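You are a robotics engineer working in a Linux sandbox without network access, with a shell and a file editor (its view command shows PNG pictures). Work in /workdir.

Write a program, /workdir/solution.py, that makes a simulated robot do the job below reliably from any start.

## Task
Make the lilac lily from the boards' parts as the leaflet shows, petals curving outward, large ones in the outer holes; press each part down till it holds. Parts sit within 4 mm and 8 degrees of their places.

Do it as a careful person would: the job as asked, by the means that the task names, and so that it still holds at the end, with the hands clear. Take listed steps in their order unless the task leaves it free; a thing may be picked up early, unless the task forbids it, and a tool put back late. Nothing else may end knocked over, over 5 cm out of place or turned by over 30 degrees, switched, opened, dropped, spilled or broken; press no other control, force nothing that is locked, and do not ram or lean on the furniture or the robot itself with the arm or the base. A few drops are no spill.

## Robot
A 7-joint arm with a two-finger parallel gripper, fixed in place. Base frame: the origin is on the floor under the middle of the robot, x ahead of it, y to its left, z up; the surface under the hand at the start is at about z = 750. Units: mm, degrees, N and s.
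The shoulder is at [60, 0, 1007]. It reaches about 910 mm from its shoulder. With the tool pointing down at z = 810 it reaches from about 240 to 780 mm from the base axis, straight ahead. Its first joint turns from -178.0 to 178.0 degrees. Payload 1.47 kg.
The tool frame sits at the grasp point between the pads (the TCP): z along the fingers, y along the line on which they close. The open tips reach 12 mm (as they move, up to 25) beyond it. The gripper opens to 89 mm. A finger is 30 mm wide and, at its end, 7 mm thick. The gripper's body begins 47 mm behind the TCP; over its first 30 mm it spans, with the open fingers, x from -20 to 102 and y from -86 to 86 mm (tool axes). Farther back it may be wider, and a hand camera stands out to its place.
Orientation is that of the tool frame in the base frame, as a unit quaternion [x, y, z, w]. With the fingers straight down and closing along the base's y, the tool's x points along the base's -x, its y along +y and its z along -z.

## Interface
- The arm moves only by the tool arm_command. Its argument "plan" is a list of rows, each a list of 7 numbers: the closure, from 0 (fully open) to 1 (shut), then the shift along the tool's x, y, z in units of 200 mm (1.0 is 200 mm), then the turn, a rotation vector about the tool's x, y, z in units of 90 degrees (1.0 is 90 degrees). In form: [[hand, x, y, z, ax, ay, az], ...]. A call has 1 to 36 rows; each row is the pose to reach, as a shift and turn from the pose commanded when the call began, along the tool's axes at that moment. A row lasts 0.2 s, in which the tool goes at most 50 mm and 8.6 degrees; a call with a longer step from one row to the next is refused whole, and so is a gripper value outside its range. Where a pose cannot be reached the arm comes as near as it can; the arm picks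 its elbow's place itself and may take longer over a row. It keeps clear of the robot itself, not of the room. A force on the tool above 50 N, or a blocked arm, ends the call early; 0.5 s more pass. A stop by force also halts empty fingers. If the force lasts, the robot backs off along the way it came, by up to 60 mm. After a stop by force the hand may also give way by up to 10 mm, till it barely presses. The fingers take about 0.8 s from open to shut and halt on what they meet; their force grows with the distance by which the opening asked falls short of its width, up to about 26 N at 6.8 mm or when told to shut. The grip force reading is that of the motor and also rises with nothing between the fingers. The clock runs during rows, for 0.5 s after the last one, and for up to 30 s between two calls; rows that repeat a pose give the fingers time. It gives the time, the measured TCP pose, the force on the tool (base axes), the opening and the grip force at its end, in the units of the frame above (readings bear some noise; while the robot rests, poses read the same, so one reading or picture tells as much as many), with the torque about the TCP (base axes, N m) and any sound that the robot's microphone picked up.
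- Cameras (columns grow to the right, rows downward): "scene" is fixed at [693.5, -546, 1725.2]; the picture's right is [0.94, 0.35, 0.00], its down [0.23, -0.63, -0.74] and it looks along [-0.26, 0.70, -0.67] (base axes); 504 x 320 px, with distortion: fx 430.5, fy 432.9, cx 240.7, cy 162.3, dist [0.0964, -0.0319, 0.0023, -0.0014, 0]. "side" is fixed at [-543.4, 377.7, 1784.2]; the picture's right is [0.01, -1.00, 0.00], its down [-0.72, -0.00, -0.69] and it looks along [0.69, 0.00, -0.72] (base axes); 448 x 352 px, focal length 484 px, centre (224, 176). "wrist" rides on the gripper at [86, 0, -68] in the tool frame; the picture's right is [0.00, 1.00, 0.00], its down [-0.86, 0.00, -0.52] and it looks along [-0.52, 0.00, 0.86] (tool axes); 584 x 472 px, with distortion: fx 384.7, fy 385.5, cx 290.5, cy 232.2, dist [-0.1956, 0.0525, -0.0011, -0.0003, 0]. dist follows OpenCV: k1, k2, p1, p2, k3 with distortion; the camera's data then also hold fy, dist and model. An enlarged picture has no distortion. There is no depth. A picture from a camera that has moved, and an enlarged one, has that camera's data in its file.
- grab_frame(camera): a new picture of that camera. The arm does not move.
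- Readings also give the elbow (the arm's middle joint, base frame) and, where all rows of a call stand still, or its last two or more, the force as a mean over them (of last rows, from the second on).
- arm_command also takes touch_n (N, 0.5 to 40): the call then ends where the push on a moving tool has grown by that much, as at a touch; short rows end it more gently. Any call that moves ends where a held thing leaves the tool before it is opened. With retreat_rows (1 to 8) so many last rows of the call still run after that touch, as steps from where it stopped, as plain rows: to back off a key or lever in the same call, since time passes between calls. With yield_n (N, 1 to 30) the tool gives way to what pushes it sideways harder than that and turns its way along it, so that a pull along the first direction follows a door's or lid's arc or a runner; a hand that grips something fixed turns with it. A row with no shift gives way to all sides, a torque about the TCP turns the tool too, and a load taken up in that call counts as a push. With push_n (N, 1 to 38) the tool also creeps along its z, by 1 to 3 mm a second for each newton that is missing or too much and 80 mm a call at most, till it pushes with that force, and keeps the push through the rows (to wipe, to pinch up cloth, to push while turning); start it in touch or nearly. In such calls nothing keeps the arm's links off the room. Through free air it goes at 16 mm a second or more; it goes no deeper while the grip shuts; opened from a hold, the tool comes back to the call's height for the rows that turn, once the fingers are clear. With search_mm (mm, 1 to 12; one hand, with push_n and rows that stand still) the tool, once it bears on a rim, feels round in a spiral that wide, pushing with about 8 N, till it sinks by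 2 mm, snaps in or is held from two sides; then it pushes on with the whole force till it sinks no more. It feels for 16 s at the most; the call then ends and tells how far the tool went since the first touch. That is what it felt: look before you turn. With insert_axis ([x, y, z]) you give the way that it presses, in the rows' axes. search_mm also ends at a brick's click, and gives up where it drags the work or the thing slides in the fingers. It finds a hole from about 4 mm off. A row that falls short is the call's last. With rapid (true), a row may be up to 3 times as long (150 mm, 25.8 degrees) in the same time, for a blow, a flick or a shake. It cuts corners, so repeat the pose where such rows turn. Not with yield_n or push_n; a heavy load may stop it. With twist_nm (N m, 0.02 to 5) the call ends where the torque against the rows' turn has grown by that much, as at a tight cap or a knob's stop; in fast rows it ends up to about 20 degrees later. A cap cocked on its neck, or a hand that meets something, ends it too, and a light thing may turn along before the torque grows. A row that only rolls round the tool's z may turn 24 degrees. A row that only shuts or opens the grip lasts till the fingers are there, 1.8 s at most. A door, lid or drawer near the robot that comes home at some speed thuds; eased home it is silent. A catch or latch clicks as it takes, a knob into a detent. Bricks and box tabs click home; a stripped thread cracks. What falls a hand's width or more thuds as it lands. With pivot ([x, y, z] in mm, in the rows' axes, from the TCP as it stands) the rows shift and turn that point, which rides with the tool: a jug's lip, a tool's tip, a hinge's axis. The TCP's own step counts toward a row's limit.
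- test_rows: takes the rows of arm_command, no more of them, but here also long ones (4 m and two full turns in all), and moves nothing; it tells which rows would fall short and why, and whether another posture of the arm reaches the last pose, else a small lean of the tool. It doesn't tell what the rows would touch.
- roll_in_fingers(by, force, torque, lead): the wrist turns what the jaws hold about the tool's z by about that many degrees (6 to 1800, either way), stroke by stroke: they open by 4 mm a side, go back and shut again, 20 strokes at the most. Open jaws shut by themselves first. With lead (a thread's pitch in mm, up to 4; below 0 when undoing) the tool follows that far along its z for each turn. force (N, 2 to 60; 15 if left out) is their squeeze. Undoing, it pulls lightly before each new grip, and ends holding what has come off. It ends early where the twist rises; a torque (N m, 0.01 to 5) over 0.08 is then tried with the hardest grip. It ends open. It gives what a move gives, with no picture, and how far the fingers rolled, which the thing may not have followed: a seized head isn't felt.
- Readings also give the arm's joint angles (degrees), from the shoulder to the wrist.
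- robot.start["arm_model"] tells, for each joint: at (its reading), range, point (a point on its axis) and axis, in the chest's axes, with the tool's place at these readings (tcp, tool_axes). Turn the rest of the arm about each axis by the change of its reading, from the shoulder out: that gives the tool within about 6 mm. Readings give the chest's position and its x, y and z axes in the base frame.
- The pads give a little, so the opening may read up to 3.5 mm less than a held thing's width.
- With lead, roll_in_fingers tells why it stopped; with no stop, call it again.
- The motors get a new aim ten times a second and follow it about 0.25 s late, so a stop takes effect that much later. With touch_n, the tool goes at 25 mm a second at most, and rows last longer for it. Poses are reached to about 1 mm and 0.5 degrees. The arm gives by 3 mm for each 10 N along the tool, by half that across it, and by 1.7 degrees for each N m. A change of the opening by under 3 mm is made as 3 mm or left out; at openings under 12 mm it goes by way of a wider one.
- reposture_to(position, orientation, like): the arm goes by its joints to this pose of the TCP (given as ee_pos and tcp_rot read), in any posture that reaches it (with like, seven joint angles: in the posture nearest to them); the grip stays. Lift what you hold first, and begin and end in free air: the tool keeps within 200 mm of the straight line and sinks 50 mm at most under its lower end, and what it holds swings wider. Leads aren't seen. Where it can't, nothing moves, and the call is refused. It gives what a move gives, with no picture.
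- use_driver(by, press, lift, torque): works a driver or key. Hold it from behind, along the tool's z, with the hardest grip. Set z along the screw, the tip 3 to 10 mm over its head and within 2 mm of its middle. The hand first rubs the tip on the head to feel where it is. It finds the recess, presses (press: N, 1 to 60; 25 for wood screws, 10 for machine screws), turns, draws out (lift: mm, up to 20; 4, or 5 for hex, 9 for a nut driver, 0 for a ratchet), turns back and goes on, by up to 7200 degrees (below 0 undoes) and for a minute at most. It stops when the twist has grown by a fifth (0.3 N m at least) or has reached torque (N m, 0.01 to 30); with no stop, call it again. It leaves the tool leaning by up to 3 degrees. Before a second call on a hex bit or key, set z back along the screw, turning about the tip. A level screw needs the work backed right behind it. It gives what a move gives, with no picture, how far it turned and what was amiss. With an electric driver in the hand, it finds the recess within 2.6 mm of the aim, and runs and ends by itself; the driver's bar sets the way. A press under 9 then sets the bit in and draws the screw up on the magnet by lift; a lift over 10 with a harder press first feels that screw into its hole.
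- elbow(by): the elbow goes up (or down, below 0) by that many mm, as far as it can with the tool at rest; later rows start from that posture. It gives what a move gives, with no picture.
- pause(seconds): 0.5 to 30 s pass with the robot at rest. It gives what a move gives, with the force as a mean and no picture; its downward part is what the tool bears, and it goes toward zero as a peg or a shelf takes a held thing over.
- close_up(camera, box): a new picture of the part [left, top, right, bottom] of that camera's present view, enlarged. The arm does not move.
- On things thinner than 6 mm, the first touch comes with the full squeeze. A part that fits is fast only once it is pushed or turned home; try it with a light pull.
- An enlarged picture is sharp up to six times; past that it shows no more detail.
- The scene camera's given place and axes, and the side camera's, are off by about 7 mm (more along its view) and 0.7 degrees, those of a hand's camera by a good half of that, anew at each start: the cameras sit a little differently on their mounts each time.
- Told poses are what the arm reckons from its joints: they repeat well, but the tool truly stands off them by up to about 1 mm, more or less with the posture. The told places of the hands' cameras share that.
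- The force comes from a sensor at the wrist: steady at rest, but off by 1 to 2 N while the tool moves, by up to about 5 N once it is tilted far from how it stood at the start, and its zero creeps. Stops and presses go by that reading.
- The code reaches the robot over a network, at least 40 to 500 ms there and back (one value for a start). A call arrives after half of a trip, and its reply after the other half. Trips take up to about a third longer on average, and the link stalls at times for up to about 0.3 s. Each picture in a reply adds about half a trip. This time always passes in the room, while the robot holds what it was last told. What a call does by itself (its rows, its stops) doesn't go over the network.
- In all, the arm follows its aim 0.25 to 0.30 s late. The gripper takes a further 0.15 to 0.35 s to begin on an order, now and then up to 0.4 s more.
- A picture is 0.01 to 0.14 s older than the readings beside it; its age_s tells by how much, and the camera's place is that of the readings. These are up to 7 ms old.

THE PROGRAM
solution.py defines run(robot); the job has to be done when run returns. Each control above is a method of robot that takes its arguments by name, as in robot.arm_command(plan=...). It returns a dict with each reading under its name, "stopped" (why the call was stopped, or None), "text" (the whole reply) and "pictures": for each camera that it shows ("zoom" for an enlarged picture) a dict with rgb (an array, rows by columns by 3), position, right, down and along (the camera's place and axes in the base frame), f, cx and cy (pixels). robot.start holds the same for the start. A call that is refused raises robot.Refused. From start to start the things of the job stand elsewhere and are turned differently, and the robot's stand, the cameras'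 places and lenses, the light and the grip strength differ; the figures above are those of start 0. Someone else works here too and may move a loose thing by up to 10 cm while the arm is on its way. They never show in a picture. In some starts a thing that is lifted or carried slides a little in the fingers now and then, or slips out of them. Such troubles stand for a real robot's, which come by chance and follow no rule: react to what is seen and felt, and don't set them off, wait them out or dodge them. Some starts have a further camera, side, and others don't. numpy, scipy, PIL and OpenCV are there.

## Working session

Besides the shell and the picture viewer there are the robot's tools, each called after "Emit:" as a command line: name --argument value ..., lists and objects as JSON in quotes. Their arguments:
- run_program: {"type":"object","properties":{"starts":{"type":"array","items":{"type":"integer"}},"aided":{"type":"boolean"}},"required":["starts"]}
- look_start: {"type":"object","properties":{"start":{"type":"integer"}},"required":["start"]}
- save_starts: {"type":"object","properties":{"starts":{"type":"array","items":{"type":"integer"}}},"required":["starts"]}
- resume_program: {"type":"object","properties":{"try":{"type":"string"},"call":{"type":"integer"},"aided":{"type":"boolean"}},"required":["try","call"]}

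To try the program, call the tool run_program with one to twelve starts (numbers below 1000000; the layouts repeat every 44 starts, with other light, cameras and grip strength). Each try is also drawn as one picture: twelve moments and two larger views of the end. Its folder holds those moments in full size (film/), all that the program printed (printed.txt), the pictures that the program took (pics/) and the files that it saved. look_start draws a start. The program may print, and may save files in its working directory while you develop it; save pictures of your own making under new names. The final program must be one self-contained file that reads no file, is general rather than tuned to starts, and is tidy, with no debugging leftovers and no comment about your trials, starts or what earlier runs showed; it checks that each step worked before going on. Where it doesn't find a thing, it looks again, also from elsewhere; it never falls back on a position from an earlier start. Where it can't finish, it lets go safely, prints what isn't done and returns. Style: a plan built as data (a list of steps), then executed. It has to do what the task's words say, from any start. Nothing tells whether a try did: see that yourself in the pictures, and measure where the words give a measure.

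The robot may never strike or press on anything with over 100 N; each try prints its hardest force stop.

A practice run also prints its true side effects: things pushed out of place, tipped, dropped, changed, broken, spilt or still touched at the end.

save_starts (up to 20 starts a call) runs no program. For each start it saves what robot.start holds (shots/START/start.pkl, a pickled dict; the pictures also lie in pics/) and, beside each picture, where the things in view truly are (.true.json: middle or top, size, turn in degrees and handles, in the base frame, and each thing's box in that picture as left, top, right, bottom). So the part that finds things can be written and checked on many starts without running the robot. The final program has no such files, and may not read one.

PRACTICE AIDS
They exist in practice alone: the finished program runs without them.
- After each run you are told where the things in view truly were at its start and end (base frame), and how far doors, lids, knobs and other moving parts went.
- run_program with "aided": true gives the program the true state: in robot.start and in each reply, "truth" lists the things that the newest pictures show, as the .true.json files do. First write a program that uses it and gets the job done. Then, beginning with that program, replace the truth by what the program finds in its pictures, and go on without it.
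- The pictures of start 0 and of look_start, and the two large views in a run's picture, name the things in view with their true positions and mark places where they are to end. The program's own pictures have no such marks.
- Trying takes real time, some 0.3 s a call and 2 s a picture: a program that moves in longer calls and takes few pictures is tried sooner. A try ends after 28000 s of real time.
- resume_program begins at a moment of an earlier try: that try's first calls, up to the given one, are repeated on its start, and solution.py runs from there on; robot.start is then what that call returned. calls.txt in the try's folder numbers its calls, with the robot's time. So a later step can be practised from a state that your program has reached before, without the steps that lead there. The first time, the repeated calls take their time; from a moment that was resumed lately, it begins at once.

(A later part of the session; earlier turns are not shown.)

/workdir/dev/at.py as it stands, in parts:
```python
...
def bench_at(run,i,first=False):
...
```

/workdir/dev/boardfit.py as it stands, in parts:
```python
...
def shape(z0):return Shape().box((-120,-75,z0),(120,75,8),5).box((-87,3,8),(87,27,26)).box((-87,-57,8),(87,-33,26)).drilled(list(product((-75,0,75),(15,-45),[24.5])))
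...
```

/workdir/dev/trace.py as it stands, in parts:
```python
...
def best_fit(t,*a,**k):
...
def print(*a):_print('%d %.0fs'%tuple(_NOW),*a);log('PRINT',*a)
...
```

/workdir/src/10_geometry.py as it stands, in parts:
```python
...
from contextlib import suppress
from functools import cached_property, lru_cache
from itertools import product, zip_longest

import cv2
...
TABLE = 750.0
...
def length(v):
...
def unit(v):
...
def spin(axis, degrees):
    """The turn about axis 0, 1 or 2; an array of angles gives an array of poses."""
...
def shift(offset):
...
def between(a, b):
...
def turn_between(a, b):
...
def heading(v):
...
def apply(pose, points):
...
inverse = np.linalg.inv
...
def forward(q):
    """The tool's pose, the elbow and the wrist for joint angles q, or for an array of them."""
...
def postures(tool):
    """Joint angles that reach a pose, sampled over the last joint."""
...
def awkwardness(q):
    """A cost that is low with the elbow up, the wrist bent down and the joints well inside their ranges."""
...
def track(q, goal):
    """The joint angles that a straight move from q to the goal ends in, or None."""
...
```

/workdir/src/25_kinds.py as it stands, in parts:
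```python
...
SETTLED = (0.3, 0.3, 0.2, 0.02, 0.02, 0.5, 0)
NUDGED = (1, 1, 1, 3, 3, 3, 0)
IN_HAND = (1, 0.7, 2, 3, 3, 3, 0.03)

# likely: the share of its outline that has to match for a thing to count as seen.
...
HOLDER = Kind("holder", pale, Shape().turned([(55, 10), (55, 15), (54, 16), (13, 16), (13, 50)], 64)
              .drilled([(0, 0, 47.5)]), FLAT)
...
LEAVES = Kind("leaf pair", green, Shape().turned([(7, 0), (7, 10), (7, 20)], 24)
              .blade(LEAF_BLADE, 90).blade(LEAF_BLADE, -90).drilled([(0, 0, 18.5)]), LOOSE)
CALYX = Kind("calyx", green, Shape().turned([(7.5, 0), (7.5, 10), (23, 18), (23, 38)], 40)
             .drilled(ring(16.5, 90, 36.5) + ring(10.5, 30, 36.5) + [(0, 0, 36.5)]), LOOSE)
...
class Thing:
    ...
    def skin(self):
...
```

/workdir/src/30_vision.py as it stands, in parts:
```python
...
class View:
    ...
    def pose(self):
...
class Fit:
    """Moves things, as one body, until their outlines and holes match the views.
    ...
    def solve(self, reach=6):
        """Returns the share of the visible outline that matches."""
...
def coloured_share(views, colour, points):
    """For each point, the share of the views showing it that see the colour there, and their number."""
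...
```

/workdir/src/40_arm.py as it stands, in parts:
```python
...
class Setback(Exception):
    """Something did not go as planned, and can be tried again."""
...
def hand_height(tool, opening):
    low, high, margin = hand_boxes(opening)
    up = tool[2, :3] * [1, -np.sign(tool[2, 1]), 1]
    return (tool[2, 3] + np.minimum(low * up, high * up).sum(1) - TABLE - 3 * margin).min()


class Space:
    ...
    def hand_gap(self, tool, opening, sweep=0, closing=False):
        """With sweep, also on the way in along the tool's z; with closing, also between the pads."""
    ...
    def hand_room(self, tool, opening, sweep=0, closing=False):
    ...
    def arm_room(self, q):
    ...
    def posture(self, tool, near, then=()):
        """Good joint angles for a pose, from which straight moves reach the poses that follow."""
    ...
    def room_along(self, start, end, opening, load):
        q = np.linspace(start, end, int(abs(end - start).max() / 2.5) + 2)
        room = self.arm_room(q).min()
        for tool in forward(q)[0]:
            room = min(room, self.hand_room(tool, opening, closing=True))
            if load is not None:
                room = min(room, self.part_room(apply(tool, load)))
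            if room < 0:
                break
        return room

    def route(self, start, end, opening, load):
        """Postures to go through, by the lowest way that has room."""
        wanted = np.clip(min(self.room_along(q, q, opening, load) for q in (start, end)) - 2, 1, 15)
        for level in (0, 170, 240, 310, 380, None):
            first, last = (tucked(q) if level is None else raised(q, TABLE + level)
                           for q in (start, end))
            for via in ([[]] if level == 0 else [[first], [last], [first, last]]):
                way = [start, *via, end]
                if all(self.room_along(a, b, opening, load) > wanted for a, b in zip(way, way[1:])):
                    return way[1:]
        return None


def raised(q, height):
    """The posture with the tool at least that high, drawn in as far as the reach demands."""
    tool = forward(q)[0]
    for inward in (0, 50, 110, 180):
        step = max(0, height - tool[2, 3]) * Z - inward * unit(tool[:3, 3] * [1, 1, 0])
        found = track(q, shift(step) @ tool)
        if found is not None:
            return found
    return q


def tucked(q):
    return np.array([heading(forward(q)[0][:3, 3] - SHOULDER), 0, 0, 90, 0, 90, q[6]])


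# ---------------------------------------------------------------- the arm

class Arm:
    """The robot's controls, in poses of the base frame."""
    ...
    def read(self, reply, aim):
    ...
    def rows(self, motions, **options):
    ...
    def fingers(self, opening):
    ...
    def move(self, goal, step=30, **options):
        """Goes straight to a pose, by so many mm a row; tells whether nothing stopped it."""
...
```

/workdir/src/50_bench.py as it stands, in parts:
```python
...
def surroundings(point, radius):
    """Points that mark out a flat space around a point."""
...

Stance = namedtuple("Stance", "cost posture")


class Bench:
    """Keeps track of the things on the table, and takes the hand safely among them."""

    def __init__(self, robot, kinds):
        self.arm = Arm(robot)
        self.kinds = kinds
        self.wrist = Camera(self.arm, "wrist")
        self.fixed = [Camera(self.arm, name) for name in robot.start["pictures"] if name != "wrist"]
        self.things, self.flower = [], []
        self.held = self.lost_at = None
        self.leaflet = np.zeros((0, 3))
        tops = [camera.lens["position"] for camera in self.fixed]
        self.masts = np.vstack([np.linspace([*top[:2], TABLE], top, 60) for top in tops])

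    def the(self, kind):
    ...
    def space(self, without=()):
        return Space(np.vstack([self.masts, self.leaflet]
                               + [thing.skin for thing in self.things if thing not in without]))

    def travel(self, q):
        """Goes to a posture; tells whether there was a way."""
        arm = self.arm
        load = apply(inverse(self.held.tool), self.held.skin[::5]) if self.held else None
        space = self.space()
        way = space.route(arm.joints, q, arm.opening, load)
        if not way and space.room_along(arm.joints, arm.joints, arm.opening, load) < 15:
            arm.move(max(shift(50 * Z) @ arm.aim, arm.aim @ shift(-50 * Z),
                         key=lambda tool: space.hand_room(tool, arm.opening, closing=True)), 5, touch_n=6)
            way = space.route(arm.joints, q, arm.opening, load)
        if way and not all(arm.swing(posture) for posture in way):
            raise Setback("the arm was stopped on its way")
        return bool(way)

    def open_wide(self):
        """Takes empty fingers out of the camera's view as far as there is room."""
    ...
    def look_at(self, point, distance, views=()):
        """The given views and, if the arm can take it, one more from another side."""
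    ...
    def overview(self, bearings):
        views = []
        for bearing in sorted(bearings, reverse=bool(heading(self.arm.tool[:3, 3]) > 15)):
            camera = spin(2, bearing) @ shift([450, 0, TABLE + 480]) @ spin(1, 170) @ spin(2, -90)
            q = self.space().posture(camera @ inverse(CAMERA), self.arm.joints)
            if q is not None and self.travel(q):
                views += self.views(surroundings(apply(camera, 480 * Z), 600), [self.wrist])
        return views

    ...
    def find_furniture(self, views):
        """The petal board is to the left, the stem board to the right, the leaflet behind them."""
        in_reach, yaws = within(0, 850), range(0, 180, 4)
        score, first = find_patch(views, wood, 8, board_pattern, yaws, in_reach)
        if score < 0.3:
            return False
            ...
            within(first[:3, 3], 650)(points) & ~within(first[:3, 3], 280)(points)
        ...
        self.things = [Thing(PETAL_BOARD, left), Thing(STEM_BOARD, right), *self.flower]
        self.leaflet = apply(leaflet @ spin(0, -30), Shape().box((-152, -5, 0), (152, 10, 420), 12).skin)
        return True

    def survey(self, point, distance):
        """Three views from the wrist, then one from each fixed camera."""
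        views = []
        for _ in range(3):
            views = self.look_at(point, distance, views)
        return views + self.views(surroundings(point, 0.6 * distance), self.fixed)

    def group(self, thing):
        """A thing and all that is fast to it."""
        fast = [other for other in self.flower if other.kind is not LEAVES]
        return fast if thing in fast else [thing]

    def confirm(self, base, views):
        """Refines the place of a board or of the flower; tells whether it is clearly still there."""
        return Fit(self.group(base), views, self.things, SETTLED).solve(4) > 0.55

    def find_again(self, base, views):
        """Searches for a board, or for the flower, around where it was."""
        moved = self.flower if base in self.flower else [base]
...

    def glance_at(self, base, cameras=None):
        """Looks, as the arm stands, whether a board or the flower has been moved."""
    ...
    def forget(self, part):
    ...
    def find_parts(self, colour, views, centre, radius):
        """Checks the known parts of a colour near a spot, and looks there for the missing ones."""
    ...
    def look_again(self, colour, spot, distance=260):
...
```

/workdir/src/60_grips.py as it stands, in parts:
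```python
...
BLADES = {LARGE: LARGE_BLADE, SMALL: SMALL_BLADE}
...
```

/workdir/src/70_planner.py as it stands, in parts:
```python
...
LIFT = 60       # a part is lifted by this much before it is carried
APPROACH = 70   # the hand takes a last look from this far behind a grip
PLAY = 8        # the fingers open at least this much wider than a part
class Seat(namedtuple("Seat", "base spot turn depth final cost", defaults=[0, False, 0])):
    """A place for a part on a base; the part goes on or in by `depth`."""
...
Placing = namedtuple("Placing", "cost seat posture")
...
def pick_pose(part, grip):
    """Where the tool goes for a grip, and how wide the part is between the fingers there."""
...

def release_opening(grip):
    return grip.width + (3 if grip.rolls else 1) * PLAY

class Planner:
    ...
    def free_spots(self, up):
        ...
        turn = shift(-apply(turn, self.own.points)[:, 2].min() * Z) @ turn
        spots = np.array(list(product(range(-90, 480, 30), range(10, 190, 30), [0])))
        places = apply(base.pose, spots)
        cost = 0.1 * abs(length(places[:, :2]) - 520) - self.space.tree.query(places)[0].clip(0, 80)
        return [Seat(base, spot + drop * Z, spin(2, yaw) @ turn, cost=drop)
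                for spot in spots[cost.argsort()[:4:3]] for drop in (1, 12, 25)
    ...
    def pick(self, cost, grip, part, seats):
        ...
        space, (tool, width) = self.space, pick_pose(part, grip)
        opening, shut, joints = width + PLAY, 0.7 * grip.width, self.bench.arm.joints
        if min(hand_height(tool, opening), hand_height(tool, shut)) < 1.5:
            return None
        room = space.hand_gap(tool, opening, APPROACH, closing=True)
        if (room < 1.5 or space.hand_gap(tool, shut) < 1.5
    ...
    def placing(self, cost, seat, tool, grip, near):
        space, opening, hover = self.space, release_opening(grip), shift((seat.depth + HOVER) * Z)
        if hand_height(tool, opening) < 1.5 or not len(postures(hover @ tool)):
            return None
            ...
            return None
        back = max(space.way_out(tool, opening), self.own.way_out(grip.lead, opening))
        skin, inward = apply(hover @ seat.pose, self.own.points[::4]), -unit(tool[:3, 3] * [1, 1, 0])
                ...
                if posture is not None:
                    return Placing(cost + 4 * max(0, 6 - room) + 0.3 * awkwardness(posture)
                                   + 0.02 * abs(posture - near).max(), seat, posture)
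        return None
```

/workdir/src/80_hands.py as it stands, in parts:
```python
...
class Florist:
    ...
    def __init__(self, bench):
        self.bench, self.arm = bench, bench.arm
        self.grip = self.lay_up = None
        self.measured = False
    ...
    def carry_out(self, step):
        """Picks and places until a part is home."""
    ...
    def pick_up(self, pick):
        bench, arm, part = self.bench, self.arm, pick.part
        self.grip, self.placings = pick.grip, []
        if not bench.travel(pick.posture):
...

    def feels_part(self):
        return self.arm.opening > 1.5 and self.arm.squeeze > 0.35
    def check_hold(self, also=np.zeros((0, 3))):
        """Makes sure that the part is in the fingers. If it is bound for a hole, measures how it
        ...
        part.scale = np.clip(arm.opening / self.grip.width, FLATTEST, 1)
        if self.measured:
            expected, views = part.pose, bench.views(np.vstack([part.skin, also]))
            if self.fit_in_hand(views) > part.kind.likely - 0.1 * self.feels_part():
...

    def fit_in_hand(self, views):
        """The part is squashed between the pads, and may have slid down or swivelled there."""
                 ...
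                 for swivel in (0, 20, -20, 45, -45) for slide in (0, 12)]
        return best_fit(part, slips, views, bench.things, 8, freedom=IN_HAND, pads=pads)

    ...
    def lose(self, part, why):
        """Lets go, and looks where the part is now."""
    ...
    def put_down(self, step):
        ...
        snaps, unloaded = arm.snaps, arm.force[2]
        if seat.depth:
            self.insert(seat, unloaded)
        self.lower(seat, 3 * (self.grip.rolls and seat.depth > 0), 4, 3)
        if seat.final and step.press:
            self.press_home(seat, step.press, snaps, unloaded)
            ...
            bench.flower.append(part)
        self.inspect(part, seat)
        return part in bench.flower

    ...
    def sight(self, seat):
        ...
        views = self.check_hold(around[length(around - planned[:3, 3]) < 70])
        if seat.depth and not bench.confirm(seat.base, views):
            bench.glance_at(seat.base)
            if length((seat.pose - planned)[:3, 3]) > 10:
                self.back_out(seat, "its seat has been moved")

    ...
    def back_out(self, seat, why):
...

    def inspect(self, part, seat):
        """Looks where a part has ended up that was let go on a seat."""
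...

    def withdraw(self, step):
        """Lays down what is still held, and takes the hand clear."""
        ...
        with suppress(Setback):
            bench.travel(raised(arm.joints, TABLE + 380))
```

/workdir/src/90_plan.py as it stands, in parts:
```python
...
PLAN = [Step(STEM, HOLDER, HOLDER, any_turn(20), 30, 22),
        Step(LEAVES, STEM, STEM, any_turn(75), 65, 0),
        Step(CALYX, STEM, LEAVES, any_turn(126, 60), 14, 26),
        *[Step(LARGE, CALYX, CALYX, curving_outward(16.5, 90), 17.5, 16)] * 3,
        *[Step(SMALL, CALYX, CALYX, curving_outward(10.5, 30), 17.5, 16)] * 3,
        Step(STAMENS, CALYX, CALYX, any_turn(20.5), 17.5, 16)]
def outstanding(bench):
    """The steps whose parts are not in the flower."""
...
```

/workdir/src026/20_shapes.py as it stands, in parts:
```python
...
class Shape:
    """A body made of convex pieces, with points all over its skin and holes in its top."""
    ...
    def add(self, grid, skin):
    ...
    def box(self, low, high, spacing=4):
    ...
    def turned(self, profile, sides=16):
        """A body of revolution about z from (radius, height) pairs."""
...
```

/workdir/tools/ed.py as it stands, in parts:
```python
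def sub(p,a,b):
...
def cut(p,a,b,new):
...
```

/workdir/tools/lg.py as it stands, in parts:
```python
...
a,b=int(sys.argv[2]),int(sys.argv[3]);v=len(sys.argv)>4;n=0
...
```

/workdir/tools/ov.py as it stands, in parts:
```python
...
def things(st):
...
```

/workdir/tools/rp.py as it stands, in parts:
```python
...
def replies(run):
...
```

```bash
cd /workdir && cat dev/at.py; cat dev/trace.py; cat dev/spy.py; cat tools/build.sh; cat tools/ed.py; ls /tmp/*.py; ls runs | tail -20
```

```text
__name__='x';exec(open('/workdir/tools/ov.py').read())
from functools import lru_cache
@lru_cache(2)
def RS(run):return replies(run),states(run)
def bench_at(run,i,first=False):
    R,S=RS(run);st=[s for s in S if s[0]<=i][-1]
    if first:st=[s for s in S if s[0]==st[0]][0]
    rb=Replay(R,0);b=Bench(rb,[s.part for s in PLAN]);b.arm.read(next(R[j][2] for j in range(i,-1,-1) if 'gripper_width' in R[j][2]),np.eye(4))
    b.things=things(st);b.flower=[b.things[k] for k in st[3]];b.leaflet=next(s for s in S if s[4] is not None)[4][1]
    if hasattr(b,'fence_off'):b.fence_off()
    for c in [b.wrist]+b.fixed:c.mount[:]=st[1][c.name]
    if st[5] is not None:b.held=b.things.pop();b.held.follow(b.arm.tool)
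    return b
def step_of(kind):return next(s for s in PLAN if s.part is kind)

_NAME={'holder':'stem holder','petal board':'petal board','stem board':'stem board','stem':'taped lily','leaf pair':'leaf pair','calyx':'calyx','large petal':'large lily','small petal':'small lily','stamen bunch':'lily stamen'}
def _err(th):
    c=th.kind.shape.corners;m=(c.min(0)+c.max(0))/2
    if th.kind.freedom is FLAT:m[2]=c[:,2].max()/2
    c=apply(th.pose,m);t=[t for t in _SPY[0].last if _NAME[th.kind.name] in t['name']]
    o='%s@%s'%(th.kind.name,np.round(th.pose[:3,3],1))
    if not t:return o+' tilt %.0f yaw %.0f'%(between(th.pose[:3,2],Z),heading(th.pose[:3,0]))
    t=min(t,key=lambda t:length(c-t['centre']))
    return o+' err%s tilt %.0f/%.0f yaw %.0f/%.0f'%(c-t['centre'],between(th.pose[:3,2],Z),t['tilt'],heading(th.pose[:3,0]),t['yaw'])
_SPY=[];_B=[]
def _state():
    b=_B[0];return [(t.kind.name,t.pose.copy(),t.tool,t.scale) for t in b.things+([b.held] if b.held else [])]
def _wrap(cls,name,after=None,before=None):
    f=getattr(cls,name)
    def g(self,*a,**k):
        if before:log('>',name,before(self,*a,**k))
        t=_time.process_time();r=f(self,*a,**k);t=_time.process_time()-t
        if after:log('<',name,after(self,r,*a,**k),'cpu %.1f'%t if t>1.5 else '')
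        if _B:
            b=_B[0];_pickle.dump((_NOW[0],{c.name:c.mount.copy() for c in [b.wrist]+b.fixed},_state(),[b.things.index(t) for t in b.flower],[b.masts,b.leaflet] if name=='take_stock' else None,inverse(b.held.tool)@b.held.pose if b.held else None),_ST);_ST.flush()
        return r
    setattr(cls,name,g)
_ST=open('states.pkl','wb')
_solve=Fit.solve
import sys as _sys
def _s(self,*a):
    r=_solve(self,*a);c=_sys._getframe(1).f_code.co_name
    if c not in('recognise','best_fit','discover','<genexpr>','<listcomp>','<lambda>'):log('    fit',c,'%.2f'%r,self.motion[:6],'sc %.2f'%self.things[0].scale,_err(self.things[-1]))
    return r
Fit.solve=_s
_bf=best_fit
def best_fit(t,*a,**k):
    r=_bf(t,*a,**k);log('    fit',_sys._getframe(1).f_code.co_name,'%.2f'%r,'sc %.2f'%t.scale,_err(t));return r
_wrap(Bench,'take_stock',lambda s,r:'%s\n      '%[untwist(c.mount) for c in [s.wrist]+s.fixed]+'\n      '.join(map(_err,s.things)))
_wrap(Bench,'look_again',lambda s,r,c,*a:'\n      '.join(_err(t) for t in s.loose_parts() if t.kind.colour is c),lambda s,*a:a[1:])
_wrap(Florist,'choose_pick',lambda s,p,*a:'%s cost %.0f/%.0f up %s hold %s z %s w %.1f open %.0f tilt %.0f'%(_err(p.part),p.cost,p.grip.cost,100*p.part.pose[2,:3],p.grip.hold[:3,3],100*p.grip.hold[:3,2],p.grip.width,p.opening,between(pick_pose(p.part,p.grip)[0][:3,2],-Z)))
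_wrap(Florist,'check_hold',lambda s,r,*a:untwist(inverse(s.bench.held.tool)@s.bench.held.pose@s.grip.hold))
_wrap(Florist,'line_up',None,lambda s,seat:'%s %s final=%s up %s yaw %.0f'%(seat.base.kind.name,seat.spot,seat.final,100*seat.turn[2,:3],heading(seat.turn[:3,0])))
_wrap(Bench,'find_again',lambda s,r,b,*a:_err(s.group(b)[0]))
_wrap(Florist,'lower',lambda s,r,seat,*a:'%s h %.1f'%(r,s.foot_offset(seat)[2]))
_wrap(Florist,'insert',lambda s,r,seat,*a:s.foot_offset(seat))
_wrap(Florist,'inspect',lambda s,r,part,seat,*a:'%s %s up %s'%(part in s.bench.flower or (not seat.final and part in s.bench.things and length((part.pose-seat.pose)[:3,3])<5),untwist(inverse(seat.pose)@part.pose),100*part.pose[2,:3]))
_wrap(Florist,'carry_out',lambda s,r,st:'======== %s %s'%(st.part.name,r))
_print=print
def print(*a):_print('%d %.0fs'%tuple(_NOW),*a);log('PRINT',*a)
_init=Bench.__init__
def _i(s,*a):_init(s,*a);_B.append(s)
Bench.__init__=_i
_run=run
def run(robot):
    _SPY.append(Spy(robot))
    try:_run(_SPY[0])
    except _Enough:print('time limit')


# ---- development only
import pickle as _pickle, time as _time
np.set_printoptions(precision=1,suppress=True,linewidth=200)
_LOG=open('log.txt','w');_NOW=[0,0]
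def log(*a):_LOG.write('%4d %6.1f '%tuple(_NOW)+' '.join(('%.2f'%x if isinstance(x,float) else str(x)) for x in a)+'\n');_LOG.flush()
class _Enough(Exception):pass
class Spy:
    def __init__(s,robot):
        s.r=robot;s.Refused=robot.Refused;s.start=dict(robot.start);s.truth={};s.last=[];s.f=open('replies.pkl','wb')
        if 'wrist' not in s.start.get('pictures',{}):
            s.start['pictures']={c:robot.grab_frame(camera=c)['pictures'][c] for c in ('wrist','scene','side')}
        s.keep('start',{},s.start)
    def keep(s,name,kw,r):
        _pickle.dump((name,kw,dict(r)),s.f);s.f.flush()
        T=r.get('truth') or [];s.last=T+[t for t in s.last if all(t['name']!=u['name'] or ('petal' in t['name'] and 'lily' in t['name'] and length(np.subtract(t['centre'],u['centre']))>25) for u in T)][:40]
    def __getattr__(s,name):
        def call(**kw):
            t=_NOW[1]
            if t>_LIMIT:raise _Enough()
            try:r=getattr(s.r,name)(**kw)
            except s.Refused as e:
                log('  ! refused',name,str(e)[:150],np.array(kw.get('like',[])),'from',s.q);_pickle.dump((name,kw,str(e)),s.f);raise
            _NOW[0]+=1;_NOW[1]=r.get('time_s',t);s.keep(name,kw,r)
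            if name=='reposture_to':log('  . swing',np.array(r['joint angles']),'dq %.0f'%abs(np.array(kw['like'])-s.q).max(),'dt %.1f'%(_NOW[1]-t),'off %.0f'%abs(np.array(kw['like'])-r['joint angles']).max(),r['stopped'] or '')
            if name=='arm_command':log('  . rows',len(kw['plan']),{k:v for k,v in kw.items() if k not in('plan','insert_axis')},np.array(r['ee_pos']),'F',np.array(r['ft_force']),'w',r['gripper_width'],r['gripper_force'],r.get('heard') or '',(r['stopped'] or '')[:60],'SHORT' if 'out of reach' in r['text'] else '')
            if 'joint angles' in r:s.q=np.array(r['joint angles'])
            return r
        if name=='q':return np.array(s.start['joint angles'])
        return call
#!/bin/bash
# build.sh [limit_s] [extra files]: development build with logging; "final" for the clean file
cd /workdir
if [ "$1" = final ]; then cat src/*.py > solution.py; else L=${1:-2400}; shift; (cat src/*.py dev/spy.py; echo "_LIMIT=$L"; cat dev/trace.py "$@") > solution.py; fi
python -m py_compile solution.py && wc -l solution.py
def sub(p,a,b):
    p='/workdir/'+(p if '/' in p else __import__('glob').glob('/workdir/src/'+p+'*')[0][9:])
    s=open(p).read()
    assert s.count(a)==1,(p,s.count(a),a)
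    open(p,'w').write(s.replace(a,b))
def cut(p,a,b,new):
    "replace from marker a up to (not including) marker b (None: the end)"
    p='/workdir/'+(p if '/' in p else __import__('glob').glob('/workdir/src/'+p+'*')[0][9:])
    s=open(p).read()
    assert s.count(a)==1,(p,s.count(a),a)
    i=s.index(a);j=len(s) if b is None else s.index(b,i+1)
    open(p,'w').write(s[:i]+new+s[j:])
/tmp/c.py
/tmp/g.py
/tmp/id.py
/tmp/l.py
/tmp/l2.py
/tmp/l3.py
/tmp/p.py
/tmp/q.py
/tmp/r.py
/tmp/r2.py
/tmp/r3.py
/tmp/t.py
/tmp/z.py
023_start23
024_start0
024_start13
024_start17
024_start23
025_start0
025_start13
025_start17
025_start23
026_start0
026_start13
026_start17
026_start23
027_start13
027_start19
027_start23
027_start7
rep_0
rep_17
rep_23
```

View /workdir/start0/pics/000_scene.png

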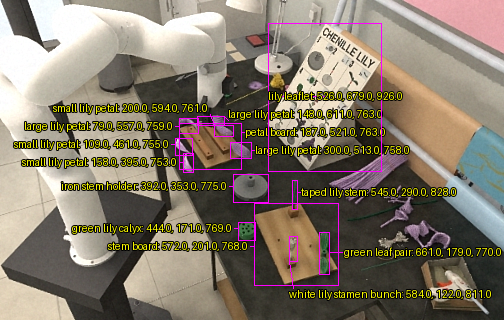

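```bash
cd /workdir && cp -r src src027 && cat /tmp/r.py; echo ------; cat /tmp/r2.py; echo ------; cat /tmp/r3.py; echo -----; cat dev/plantest.py; echo ----; cat dev/why.py; echo ----; cat tools/ov.py
```

```text
exec(open('/workdir/dev/at.py').read())
for run,i,k in (('027_start13',504,SMALL),('027_start13',317,LARGE),('027_start7',634,SMALL),('027_start7',425,SMALL),('027_start7',472,SMALL),('027_start19',466,SMALL)):
    b=bench_at(run,i);f=Florist(b);p=f.choose_pick(step_of(k));sp=b.space();a=b.arm;o=a.opening
    print(run,i,'from',a.joints,a.tool[:3,3],'to',p.posture,forward(p.posture)[0][:3,3],'open',o,'rooms',[round(sp.room_along(q,q,o,None)) for q in (a.joints,p.posture)],'narrow',round(sp.room_along(p.posture,p.posture,p.opening,None)),sp.route(a.joints,p.posture,o,None) is not None)
------
exec(open('/workdir/dev/at.py').read())
import collections
for run,i,w,rolls in (('027_start13',195,13.3,1),('027_start13',333,13.3,1),('027_start19',283,11.6,1),('027_start19',320,11.6,1),('027_start19',453,9.7,1),('027_start19',582,10.6,1),('027_start23',269,12.6,1),('027_start23',874,27.1,0),('027_start23',905,27.1,0)):
    b=bench_at(run,i);p=b.held;P=Planner(b,step_of(p.kind),p);lead=inverse(p.foot)@p.tool;g=Grip(lead,lead,w,0,rolls,2,0)
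    seats=P.stands() if rolls else P.final_seats();c=collections.Counter();o=release_opening(g);best=[]
    for s in seats:
        t=s.pose@lead;hv=shift((s.depth+HOVER)*Z)
        hh,gap=hand_height(t,o),P.space.hand_gap(t,o,APPROACH)
        best.append((min(hh,gap),hh,gap,P.space.hand_gap(t,o),hand_height(t,w+8),P.space.hand_gap(t,w+8,APPROACH)))
        c['height' if hh<1.5 else 'ik' if not len(postures(hv@t)) else 'gap' if gap<1.5 else 'hover' if P.space.hand_gap(hv@t,w)<1.5 else 'posture' if P.space.posture(hv@t,b.arm.joints,[t]) is None else 'entry' if not P.placing(0,s,t,g,b.arm.joints) else 'ok']+=1
    print(run,i,'tilt %.0f'%between(lead[:3,2],-Z),'slant %.2f'%lead[2,1],'tcp',lead[:3,3],dict(c),np.array(max(best)))
------
exec(open('/workdir/dev/at.py').read())
run='027_start13';b=bench_at(run,443);R,S=RS(run);sp=b.space();load=apply(inverse(b.held.tool),b.held.skin[::5])
q0,q1=np.array(R[443][2]['joint angles']),np.array(R[444][2]['joint angles']);print(q0,q1,np.array(R[444][1]['like']),R[444][2]['text'][:300])
for e in (q1,np.array(R[444][1]['like'])):
  print([(round(float(sp.arm_room(q))),round(sp.hand_room(forward(q)[0],5)),round(sp.part_room(apply(forward(q)[0],load)))) for q in np.linspace(q0,e,20)])
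-----
exec(open('/workdir/dev/off.py').read())
class A:joints=np.array([30,0,0,90,0,90,0.])
def load(s):
    m,l,T=pickle.load(open(f'/workdir/dev/scene{s}.pkl','rb'));K={k.name:k for k in (HOLDER,PETAL_BOARD,STEM_BOARD,*GRIP_MAKERS)}
    b=Bench.__new__(Bench);b.arm=A();b.things=[Thing(K[n],p) for n,p in T];b.flower=[b.things[2]];b.held=None
    if not any(t.kind is STAMENS for t in b.things):b.things.append(Thing(STAMENS,b.things[1].pose@shift([70,-40,8])))
    b.masts=np.zeros((0,3));b.leaflet=apply(l@spin(0,-30),Shape().box((-152,-5,0),(152,10,420),12).skin);return b
if __name__=='__main__':
  for s in sys.argv[1:]:
    b=load(s);print('==',s,'holder at %.0f'%length(b.flower[0].pose[:2,3]))
    for step in PLAN:
        out=step.part.name[:5]
        for it in range(4):
            t0=time.time();P=[Planner(b,step,p) for p in b.loose_parts() if p.kind is step.part];pk=None
            for lists in zip(*(p.destinations(p.part.pose[2,:3]) for p in P)):
                r=[(p.best_pick(S,[]),p,S) for p,S in zip(P,lists) if S];r=[x for x in r if x[0] and (x[0].cost<100+30*it or not x[2][0].depth)]
                if r:pk,p,S=min(r,key=lambda x:x[0].cost);break
            if not pk:out+=' | FAIL %s %.1fs'%([np.round(p.part.pose[2,:3],2).tolist() for p in P],time.time()-t0);break
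            pl=p.best_placing(S,pk.grip,pk.posture);tool,w=pick_pose(pk.part,pk.grip);t2=pl.seat.pose@pk.grip.lead
            out+=' | %s c%.0f g%.0f w%.0f tilt %.0f>%.0f room %.0f,%.0f %.1fs'%('HOME' if pl.seat.final else pl.seat.base.kind.name[:4] if pl.seat.depth else 'rest%d'%pl.seat.spot[2],pk.cost,pk.grip.cost,pk.grip.width,between(tool[:3,2],-Z),between(t2[:3,2],-Z),p.space.hand_gap(tool,w+8),p.space.hand_room(t2,pk.grip.width+8),time.time()-t0)
            pk.part.pose=pl.seat.pose
            if not pl.seat.depth and pk.part.kind in BLADES:
                u=np.array([.9,-.26,.34] if pk.part.kind is LARGE else [.84,-.5,.22])*[np.sign(pk.part.pose[2,0]+1e-6),1,1];pk.part.pose=about(pk.part.middle,aligning(pk.part.pose[:3,:3]@u,Z))@pk.part.pose;pk.part.pose[2,3]+=TABLE-pk.part.skin[:,2].min()
            b.arm.joints=pl.posture
            if pl.seat.final:b.flower.append(pk.part);break
        if 'FAIL' in out or step.part in BLADES or time.time()-t0>3:print(out,flush=True)
----
exec(open('/workdir/dev/plantest.py').read().split("if __name__")[0])
from collections import Counter
def why(b,part):
    P=Planner(b,PLAN[3],part);C=Counter()
    for g in grips_of(part.kind):
        t=part.pose@g.hold
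        if between(t[:3,2],-Z)>65 or not(g.rolls or abs(t[2,1])<.7):continue
        tool,w=pick_pose(part,g);o=w+PLAY;k='F' if g.rolls else 'E'
        if min(hand_height(tool,o),hand_height(tool,.7*g.width))<1.5:C[k+'table']+=1
        elif P.space.hand_gap(tool,o,APPROACH,closing=True)<1.5 or P.space.hand_gap(tool,.7*g.width)<1.5:C[k+'others']+=1
        elif P.own.hand_gap(inverse(part.pose)@tool,o)<1.5:C[k+'own']+=1
        elif P.space.posture(tool@shift(-APPROACH*Z),A.joints,[tool,shift(LIFT*Z)@tool]) is None:C[k+'ik']+=1
        else:C[k+'OK']+=1
    return C
if __name__=='__main__':
  for s in sys.argv[1:]:
    b=load(s);all_=list(b.things)
    for p in b.loose_parts():
        if p.kind in (STEM,STAMENS):continue
        b.things=[t for t in all_ if t is p or t.kind.freedom is FLAT];C=why(b,p)
        if C['FOK']+C['EOK']<12:print(s,p.kind.name,p.middle,'r %.0f'%length(p.middle[:2]),'on board',apply(inverse(b.things[0].pose),p.middle),'up',100*p.pose[2,:3],'low %.1f'%p.skin[:,2].min(),dict(C))
----
# ov.py cols scale run:calls ...  -> pictures with the model outlines as believed just after each
exec(open('/workdir/dev/off.py').read())
K={k.name:k for k in (HOLDER,PETAL_BOARD,STEM_BOARD,*GRIP_MAKERS)}
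def states(run):
    f=open(path(run)+'/states.pkl','rb');o=[]
    while True:
        try:o.append(pickle.load(f))
        except Exception:return o
def things(st):
    o=[]
    for n,p,pi,sc in st[2]:t=Thing(K[n],p);t.tool,t.scale=pi,sc;o.append(t)
    return o
class Replay:
    def __init__(s,R,i):s.start=R[0][2];s.r=R[i][2]
    def close_up(s,**k):return s.r
def state_at(R,S,i):
    while i+1<len(R) and R[i+1][0]=='close_up':i+=1
    return ([s for s in S if s[0]==i][-1:] or [s for s in S if s[0]<i][-1:] or S[:1])[0]
def view_at(R,S,i,mounts=None):
    arm=Arm(Replay(R,i));arm.read(next(R[j][2] for j in range(i,-1,-1) if 'gripper_width' in R[j][2]),np.eye(4))
    c=Camera(arm,R[i][1]['camera']);c.mount=(mounts or state_at(R,S,i)[1])[c.name];p=R[i][2]['pictures']['zoom'];P=camera_pose(p)
    d=P[:3,:3]@unit(np.r_[(np.array(p['rgb'].shape[1::-1])/2-[p['cx'],p['cy']])/p['f'],1]);L=next(s for s in S if s[4] is not None)[4][1]
    spot=P[:3,3]+d*min(1900 if c.fixed else 450,(790-P[2,3])/min(d[2],-.01))
    v=c.view(spot[None],np.c_[L,np.full(len(L),12)]);v.arm=arm;return v
if __name__=='__main__':
  ims=[]
  for a in sys.argv[3:]:
    run,c=a.split(':');R=replies(run);S=states(run)
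    for i in [i for p in c.split(',') for i in range(int(p.split('-')[0]),int(p.split('-')[-1])+1)]:
        if i<len(R) and R[i][0]=='close_up':
            v=view_at(R,S,i);im=overlay(v,things(state_at(R,S,i)))
            cv2.drawContours(im,cv2.findContours(v.hidden,cv2.RETR_LIST,cv2.CHAIN_APPROX_NONE)[0],-1,(0,160,255),1)
            ims.append((f'{run} {i}',im))
  sheet(ims,cols=int(sys.argv[1]),sc=float(sys.argv[2]))
```

```bash
cd /workdir && cat > /tmp/e.py <<'EOF'
from ed import *
sub('10','from functools import cached_property, lru_cache\n','from functools import cached_property, lru_cache\nfrom heapq import heappop, heappush\n')
sub('40','- TABLE - 3 * margin)','- TABLE - 2 * margin)')
cut('40','    def route(self','def tucked(q)','''    def route(self, start, end, opening, load):
        """Postures to go through, by the shortest way that has room."""
        stops = np.array([start, end, *detours(start), *detours(end)])
        rooms = np.array([self.room_along(q, q, opening, load) for q in stops])
        wanted = (np.minimum.outer(rooms, rooms) - 2).clip(1, 15)
        legs = abs(stops[:, None] - stops).max(-1) + 25 * (1 - np.eye(len(stops))) + 4 * (15 - wanted)
        queue, reached = [(0, 0, [0])], set()
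        while queue:
            _, cost, way = heappop(queue)
            before, last = ([0] + way)[-2:]
            if last not in reached and self.room_along(
                    stops[before], stops[last], opening, load) > wanted[before, last]:
                if last == 1:
                    return list(stops[way[1:]])
                reached.add(last)
                for stop, leg in enumerate(legs[last]):
                    heappush(queue, (cost + leg + legs[stop, 1] * (stop != 1), cost + leg, way + [stop]))
        return None


def detours(q):
    """Postures with the tool drawn back, raised or drawn in from where it is."""
    tool = forward(q)[0]
    inward = -unit(tool[:3, 3] * [1, 1, 0])
    goals = [tool @ shift(-80 * Z)] + [shift(max(0, TABLE + height - tool[2, 3]) * Z + way * inward) @ tool
                                       for height, way in product((170, 260, 370), (0, 70, 160))]
    found = [track(q, goal) for goal in goals]
    return [tucked(q)] + [other for other in found if other is not None and other is not q]


''')
sub('40','q = np.linspace(start, end, int(abs(end - start).max() / 2.5) + 2)','q = np.linspace(start, end, int(np.ceil(abs(end - start).max() / 2.5)) + 1)')

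sub('50','''Stance = namedtuple("Stance", "cost posture")
''','''Stance = namedtuple("Stance", "cost posture")

# In the frame of the row of boards (x to the right, y to the back): the room that is left to the craft
# supplies and the desk lamp around the work place, and the spots inside it where a part may be laid.
KEEP_OUT = np.vstack([Shape().box((-700, 215, 0), (800, 500, 45), 20).skin,
                      Shape().box((520, -130, 0), (800, 215, 45), 20).skin,
                      Shape().turned([(160, 290), (160, 480)], 48).skin[::7] + [-550, 270, 0]])
RESTING_SPOTS = np.array([(x, y, 0) for x, y in product(range(-480, 331, 30), range(-30, 141, 17))
                          if x > -290 or y < 60])
''')
sub('50','''        self.held = self.lost_at = None
        self.leaflet = np.zeros((0, 3))
''','''        self.held = self.lost_at = self.row = None
        self.leaflet = self.keep_out = np.zeros((0, 3))
''')
sub('50','[self.masts, self.leaflet]','[self.masts, self.leaflet, self.keep_out]')
sub('50','''        space = self.space()
        way = space.route(''','''        space = self.space()
        if not self.held and arm.asked > 35 and space.hand_room(forward(q)[0], arm.opening) < 15:
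            arm.fingers(25)
        way = space.route(''')
sub('50','''        views = []
        for bearings in ((-22, 12, 46), (-55, -5, 30, 75)):
            views += self.overview(bearings)
''','''        for bearings in ((-22, 12, 46), (-45, -15, 15, 45, 75), (-60, -30, 0, 30, 60, 90)):
            views = self.overview(bearings)
''')
sub('50','''(152, 10, 420), 12).skin)
''','''(152, 10, 420), 12).skin)
        self.row, self.keep_out = row, apply(row, KEEP_OUT)
''')
cut('50','    def confirm(','    def find_again','''    def confirm(self, base, views):
        """Refines the place of a board or of the flower; searches for it unless it is clearly there."""
        if Fit(self.group(base), views, self.things, SETTLED).solve(4) < 0.55:
            self.glance_at(base)

''')

sub('25','IN_HAND = (1, 0.7, 2, 3, 3, 3, 0.03)\n','GRIPPED = (1, 0.7, 2, 3, 3, 3, 0.03)\nCARRIED = (1, 0.3, 2, 0.1, 3, 0.1, 0.03)\n')

sub('70','return grip.width + (3 if grip.rolls else 1) * PLAY','return grip.width + (24 if grip.rolls else 5)')
sub('70','''def release_opening''','''def closed_opening(grip):
    return max(grip.shut, 0.7 * grip.width)


def release_opening''')
cut('70','        spots = np.array(list(product(range(-90','        return [Seat(base, spot + drop','''        places = apply(self.bench.row, RESTING_SPOTS)
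        beside, overhead = (self.space.tree.query(places + height * Z)[0] for height in (0, 150))
        cost = 0.1 * abs(length(places[:, :2]) - 520) - beside.clip(0, 70) - 0.4 * overhead.clip(0, 120)
        spots = apply(inverse(base.pose), places)
''')
sub('70','width + PLAY, 0.7 * grip.width, self','width + PLAY, closed_opening(grip), self')
sub('70','room = space.hand_gap(tool, opening, APPROACH, closing=True)','room = space.hand_gap(tool, opening, APPROACH, closing=part.kind is not LEAVES)')
cut('70','        if hand_height(tool, opening) < 1.5 or not len(postures(hover','        back = max(','''        height, least = hand_height(tool, opening), 0.2 if self.bench.held else 1.5
        if height < least or not len(postures(hover @ tool)):
            return None
        self.trials += 1
        room = space.hand_gap(tool, opening, APPROACH)
        if (room < least or space.hand_gap(hover @ tool, grip.width) < least
                or space.posture(hover @ tool, near, [tool]) is None):
            return None
        cost += 4 * max(0, 6 - room) + 0.8 * max(0, 25 - height) * bool(seat.depth)
''')
sub('70','''                    return Placing(cost + 4 * max(0, 6 - room) + 0.3 * awkwardness(posture)
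                                   + 0.02 * abs(posture - near).max(), seat, posture)''','''                    cost += 0.3 * awkwardness(posture) + 0.02 * abs(posture - near).max()
                    return Placing(cost, seat, posture)''')

sub('80','self.grip = self.lay_up = None','self.grip = self.lay_up = self.seen_opening = None')
cut('80','        self.grip, self.placings = pick.grip, []','    def feels_part','''        self.grip, self.placings, self.seen_opening = pick.grip, [], None
        self.tried_grips.append(pick.grip)
        if not bench.travel(pick.posture):
            raise Setback("there is no way to it")
        bench.open_wide()
        before = part.skin
        match = Fit([part], bench.views(before), bench.things, NUDGED).solve(4)
        if match < part.kind.likely or length(part.skin - before).mean() > 6:
            self.tried_grips.pop()
            bench.look_again(part.kind.colour, before.mean(0))
            raise Setback("it was not where it had been seen")
        tool = pick_pose(part, pick.grip)[0]
        sunk = 1.5 - min(hand_height(tool, pick.opening), hand_height(tool, closed_opening(pick.grip)))
        tool = shift(max(0, sunk) * Z) @ tool
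        arm.fingers(pick.opening)
        came_near, unloaded = arm.move(tool @ shift(-35 * Z)), arm.force[2]
        if not (came_near and arm.move(tool, 4, touch_n=5)) and length((tool - arm.tool)[:3, 3]) > 3:
            self.lose(part, "the fingers met something")
        arm.fingers(pick.grip.shut)
        arm.rows(np.zeros((3, 6)))
        bench.things.remove(part)
        bench.held, self.measured, self.lay_up = part, bool(pick.seat.depth), part.pose[2, :3]
        part.pose, part.tool = arm.tool @ inverse(pick.grip.hold), arm.tool
        self.lift(tool, unloaded)
        self.check_hold()

    def lift(self, start, unloaded):
        """Lifts the gripped part, unless something heavier comes along."""
        arm = self.arm
        arm.move(shift(12 * Z) @ start, 5)
        if arm.force[2] < unloaded - 1:
            arm.move(start, 3, touch_n=12)
            self.lose(self.bench.held, "it is caught")
        if not arm.move(shift(LIFT * Z) @ start, 10):
            arm.move(shift(LIFT * Z) @ start, 10)

''')
cut('80','        if self.measured:\n            expected','    def fit_in_hand','''        expected, views = part.pose, bench.views(np.vstack([part.skin, also])) if self.measured else []
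        if views and self.fit_in_hand(views) > part.kind.likely - 0.1 * self.feels_part():
            self.seen_opening = arm.opening
            return views
        part.pose = expected
        if not self.feels_part():
            self.lose(part, "it is not in the fingers")
        if views and abs(arm.opening - (self.seen_opening or self.grip.width)) > 2:
            self.measured = False
            raise Setback("it sits askew in the fingers")
        return views

''')
sub('80','''        return best_fit(part, slips, views, bench.things, 8, freedom=IN_HAND, pads=pads)''','''        return best_fit(part, slips, views, bench.things, 8, pads=pads,
                        freedom=CARRIED if self.seen_opening else GRIPPED)''')
sub('80','''        self.inspect(part, seat)
''','''        self.inspect(part, seat, part in bench.flower and step.press > 0)
''')
sub('80','''        if seat.depth and not bench.confirm(seat.base, views):
            bench.glance_at(seat.base)
            if length((seat.pose - planned)[:3, 3]) > 10:
                self.back_out(seat, "its seat has been moved")''','''        if seat.depth:
            bench.confirm(seat.base, views)
        if length((seat.pose - planned)[:3, 3]) > 10:
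            self.back_out(seat, "its seat has been moved")''')
cut('80','    def inspect(','    def withdraw','''    def inspect(self, part, seat, fast):
        """Looks where a part has ended up that was let go on a seat. One that is fast cannot be gone."""
        bench, spot = self.bench, apply(seat.pose, part.kind.shape.middle)
        poses, clearly = [seat.pose, part.pose], part.kind.likely + 0.2
        bench.open_wide()
        views = bench.views(np.vstack([surroundings(spot, 75), part.skin]))
        if seat.depth:
            bench.confirm(seat.base, views)
            poses += [seat.pose @ spin(2, yaw) for yaw in range(0, 360, 20) if not fast]
        if coloured_share(views, part.kind.colour, part.skin)[1].mean() < 1.7:
            views = bench.look_at(spot, 230, views)
        match = best_fit(part, poses, views, bench.things)
        if match < clearly:
            part.pose, views = seat.pose, bench.survey(spot, 280)
            bench.find_again(seat.base, views)
            match = best_fit(part, [seat.pose, *poses], views, bench.things)
        if fast and match < clearly:
            part.pose = seat.pose
        elif match < part.kind.likely:
            bench.forget(part)
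            bench.find_parts(part.kind.colour, views, spot, 170)
        askew = turn_between(part.pose, seat.pose) if part.kind in BLADES else between(part.pose[:3, 2], Z)
        if part in bench.flower and (askew > 7 or length((part.pose - seat.pose)[:3, 3]) > 4):
            bench.flower.remove(part)

    def review(self):
        """Looks at the flower from several sides, whether all its petals are still there."""
        bench = self.bench
        views = bench.survey(bench.the(CALYX).middle, 300)
        bench.find_again(bench.the(HOLDER), views)
        for petal in [part for part in bench.flower if part.kind in BLADES]:
            share, count = coloured_share(views, lilac, petal.skin)
            if (share * count).sum() < 0.4 * count.sum():
                bench.forget(petal)

''')
sub('80','bench.travel(raised(arm.joints, TABLE + 380))','bench.travel(tucked(arm.joints))')
sub('90','''        for step in PLAN:
            florist.carry_out(step)
''','''        for _ in range(3):
            for step in outstanding(bench):
                florist.carry_out(step)
            florist.review()
            if not outstanding(bench):
                break
''')
sub('dev/at.py',"    if hasattr(b,'fence_off'):b.fence_off()\n","    fence(b)\n")
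sub('dev/plantest.py',"12).skin);return b","12).skin);fence(b);return b")
open('/workdir/dev/off.py','a').write('''
def fence(b):
    l,r=b.things[0].pose,b.things[1].pose;b.row=shift((l+r)[:3,3]/2)@spin(2,heading((r-l)[:3,3]));b.keep_out=apply(b.row,KEEP_OUT)
''')
EOF
PYTHONPATH=tools python /tmp/e.py && tools/build.sh && export OMP_NUM_THREADS=1 && (time python /tmp/r.py > /tmp/r.out 2>&1 &  python /tmp/r2.py; wait; cat /tmp/r.out)
```

```text
1992 solution.py
027_start13 195 tilt 73 slant 0.44 tcp [10.4 12.2 55.9] {'height': 126} [-14.1 -14.1  12.5  12.5 -14.1  12.5]
027_start13 333 tilt 72 slant 0.64 tcp [13.9 25.3 61.5] {'ik': 8, 'gap': 6, 'ok': 4, 'height': 108} [ 5.1  5.1 16.  16.   5.1 16. ]
027_start19 283 tilt 63 slant -0.20 tcp [-18.6   4.5  61.9] {'posture': 1, 'gap': 9, 'entry': 1, 'ok': 2, 'ik': 5, 'height': 108} [ 5.2  5.2 13.6 13.6  5.2 13.6]
027_start19 320 tilt 65 slant -0.34 tcp [-16.9  10.2  71.9] {'gap': 56, 'ok': 19, 'ik': 40, 'entry': 6, 'posture': 5} [14.6 14.6 20.  20.  14.6 20. ]
027_start19 453 tilt 68 slant -0.11 tcp [-14.    2.2  47.3] {'height': 126} [-20.1 -20.1   4.8   4.8 -20.1   4.8]
027_start19 582 tilt 55 slant -0.17 tcp [-17.7   3.4  60.5] {'gap': 36, 'posture': 13, 'ok': 31, 'entry': 3, 'ik': 43} [12.1 21.6 12.1 12.1 21.6 11.5]
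027_start23 269 tilt 78 slant -0.38 tcp [-9.5  8.2 49.4] {'height': 108} [-32.2 -32.2   3.4   3.4 -32.2   3.4]
027_start23 874 tilt 15 slant 0.01 tcp [ 1.5  7.8 90.2] {'gap': 1} [  1.5 229.1   1.5   1.5 229.4   0.9]
027_start23 905 tilt 1 slant 0.02 tcp [ 1.9 16.6 93.5] {'gap': 1} [  1.4 235.2   1.4   1.4 235.4   0.4]
027_start13 504 from [ 40.3  17.8  -0.3  82.6 -16.2  82.5 -79.6] [ 528.1  307.  1043.8] to [ 62.8  64.1 -35.5  47.1  22.8 111.6 164. ] [431.4 396.3 836.5] open 88.8 rooms [20, 1] narrow 10 False
027_start13 317 from [ 22.5   4.3  -3.7 141.   42.8  25.5 149.2] [482.8 170.4 831.5] to [  12.8   45.5    3.8   72.1   10.2   93.  -158. ] [554.3 191.5 840.6] open 88.8 rooms [20, 20] narrow 20 True
027_start7 634 from [  52.5  -13.8  -11.7  137.8   -7.5   43.3 -164.2] [396.8 278.7 950.8] to [  24.3   51.8   -1.8   60.9   18.6   93.2 -148. ] [557.7 296.1 841.2] open 88.3 rooms [20, 7] narrow 7 True
027_start7 425 from [ 55.4  23.7  -2.   67.3 -14.   72.5 -69.7] [ 487.5  495.5 1118.2] to [  27.9   34.8    2.6   90.1   14.7   83.4 -154. ] [451.9 300.7 839.7] open 89.0 rooms [20, 19] narrow 19 True
027_start7 472 from [ 32.8  14.1   8.3  98.1 -15.6  71.2 -73.5] [499.  307.4 976.4] to [  27.9   34.7    2.6   90.3   14.6   83.3 -154. ] [451.7 300.7 840.1] open 89.0 rooms [20, 20] narrow 20 True
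027_start19 466 from [  25.4   16.4    5.1  120.   -28.3   58.9 -150.5] [486.2 159.2 832.6] to [ 20.7   6.   -4.3 129.2   0.6  44.9 -14. ] [496.6 129.1 858. ] open 88.7 rooms [-42, 13] narrow 20 False
real	0m9.636s
user	0m8.009s
sys	0m1.239s
```

```bash
cd /workdir && export OMP_NUM_THREADS=1 && cat > /tmp/w.py <<'EOF'
exec(open('/workdir/dev/at.py').read())
b=bench_at('027_start19',466);sp=b.space();a=b.arm
print(sp.arm_room(a.joints),hand_height(a.tool,a.opening),sp.hand_gap(a.tool,a.opening,closing=True),sp.hand_gap(a.tool,a.opening))
for run in ('027_start19','027_start23','027_start7','027_start13'):
    R=replies(run);out=[]
    for i,(n,k,r) in enumerate(R):
        if n=='arm_command' and k.get('touch_n')==5 and not isinstance(r,str) and i+3<len(R) and all(R[j][0]=='arm_command' for j in range(i-1,i+4)) and len(R[i+2][1]['plan'])==3:
            out.append((i,*np.round(np.subtract(R[i+3][2]['ft_force'],R[i-1][2]['ft_force']),1)[2:].tolist()))
    print(run,out)
EOF
python /tmp/w.py; python tools/lg.py 027_start19 455 470
```

```text
-42.31838704725189 49.68724577252374 20.0 20.0
027_start19 [(33, 0.2), (67, -0.5), (99, -0.5), (135, 0.0), (171, -0.3), (207, -0.2), (239, -0.1), (275, -0.2), (312, 0.1), (348, -0.2), (383, -0.3), (425, -0.1), (446, 0.0), (473, -0.7), (507, -0.5), (550, -0.4), (575, -0.2)]
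027_start23 [(33, 0.0), (68, 0.0), (97, -0.3), (132, -0.4), (167, -0.1), (203, -0.2), (239, 0.0), (260, -0.2), (289, 0.1), (329, -0.2), (366, 0.1), (413, 0.1), (456, -0.1), (488, -0.1), (522, -0.1), (558, -0.2), (592, -0.2), (631, 0.0), (673, -0.4), (730, -0.4), (764, 0.0), (805, -0.5), (834, -0.2), (867, -0.3), (898, 0.0), (929, 0.0), (969, -0.5), (1027, -0.2), (1067, -0.2), (1143, -0.2), (1164, -0.6)]
027_start7 [(33, 0.0), (69, -2.3), (95, -0.9), (127, 0.5), (151, -0.7), (188, 0.1), (230, 0.2), (267, 0.0), (304, -0.3), (341, -0.2), (387, 0.0), (432, 0.0), (481, -0.4), (514, -0.1), (557, -0.2), (610, -0.4)]
027_start13 [(33, -0.6), (68, -0.6), (111, -0.5), (151, -0.2), (187, -0.2), (216, -0.6), (265, -0.2), (301, -0.1), (326, -0.4), (364, -0.1), (397, -0.4), (434, 0.0), (471, -0.2)]
455 > line_up board [-60 160 12] final=False up [-88 -37 27] yaw 56
458 in_hand 0.85 sc 0.48 small err[0.9 -1.6 0.2] tilt 72/72 yaw -36/-35
458 < check_hold [-4.4 -1.8 -2.7 -1.1 13.1 0.3]
466 fit confirm 0.91 [0.3 0 -0.2 0 0 0.1] board err[0 -1 -0.5] tilt 0/0 yaw -92/-92
466 fit inspect 0.71 small err[0.5 -0.9 0.6] tilt 78/78 yaw -58/-58
466 < inspect False [9.7 2.5 -3.2 5.4 7.1 -9.7] up [-84 -50.2 20.7]
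466 < choose_pick small@[452 113 752] cost 69/13 up [-84 -50 20] hold [-18 13 72] z [81 -22 -52] w 12 open 33 tilt 36
466 PRINT small: there is no way to it
466 < choose_pick small@[452 113 752] cost 85/13 up [-84 -50 20] hold [-18 13 72] z [81 -22 -52] w 12 open 33 tilt 36
```

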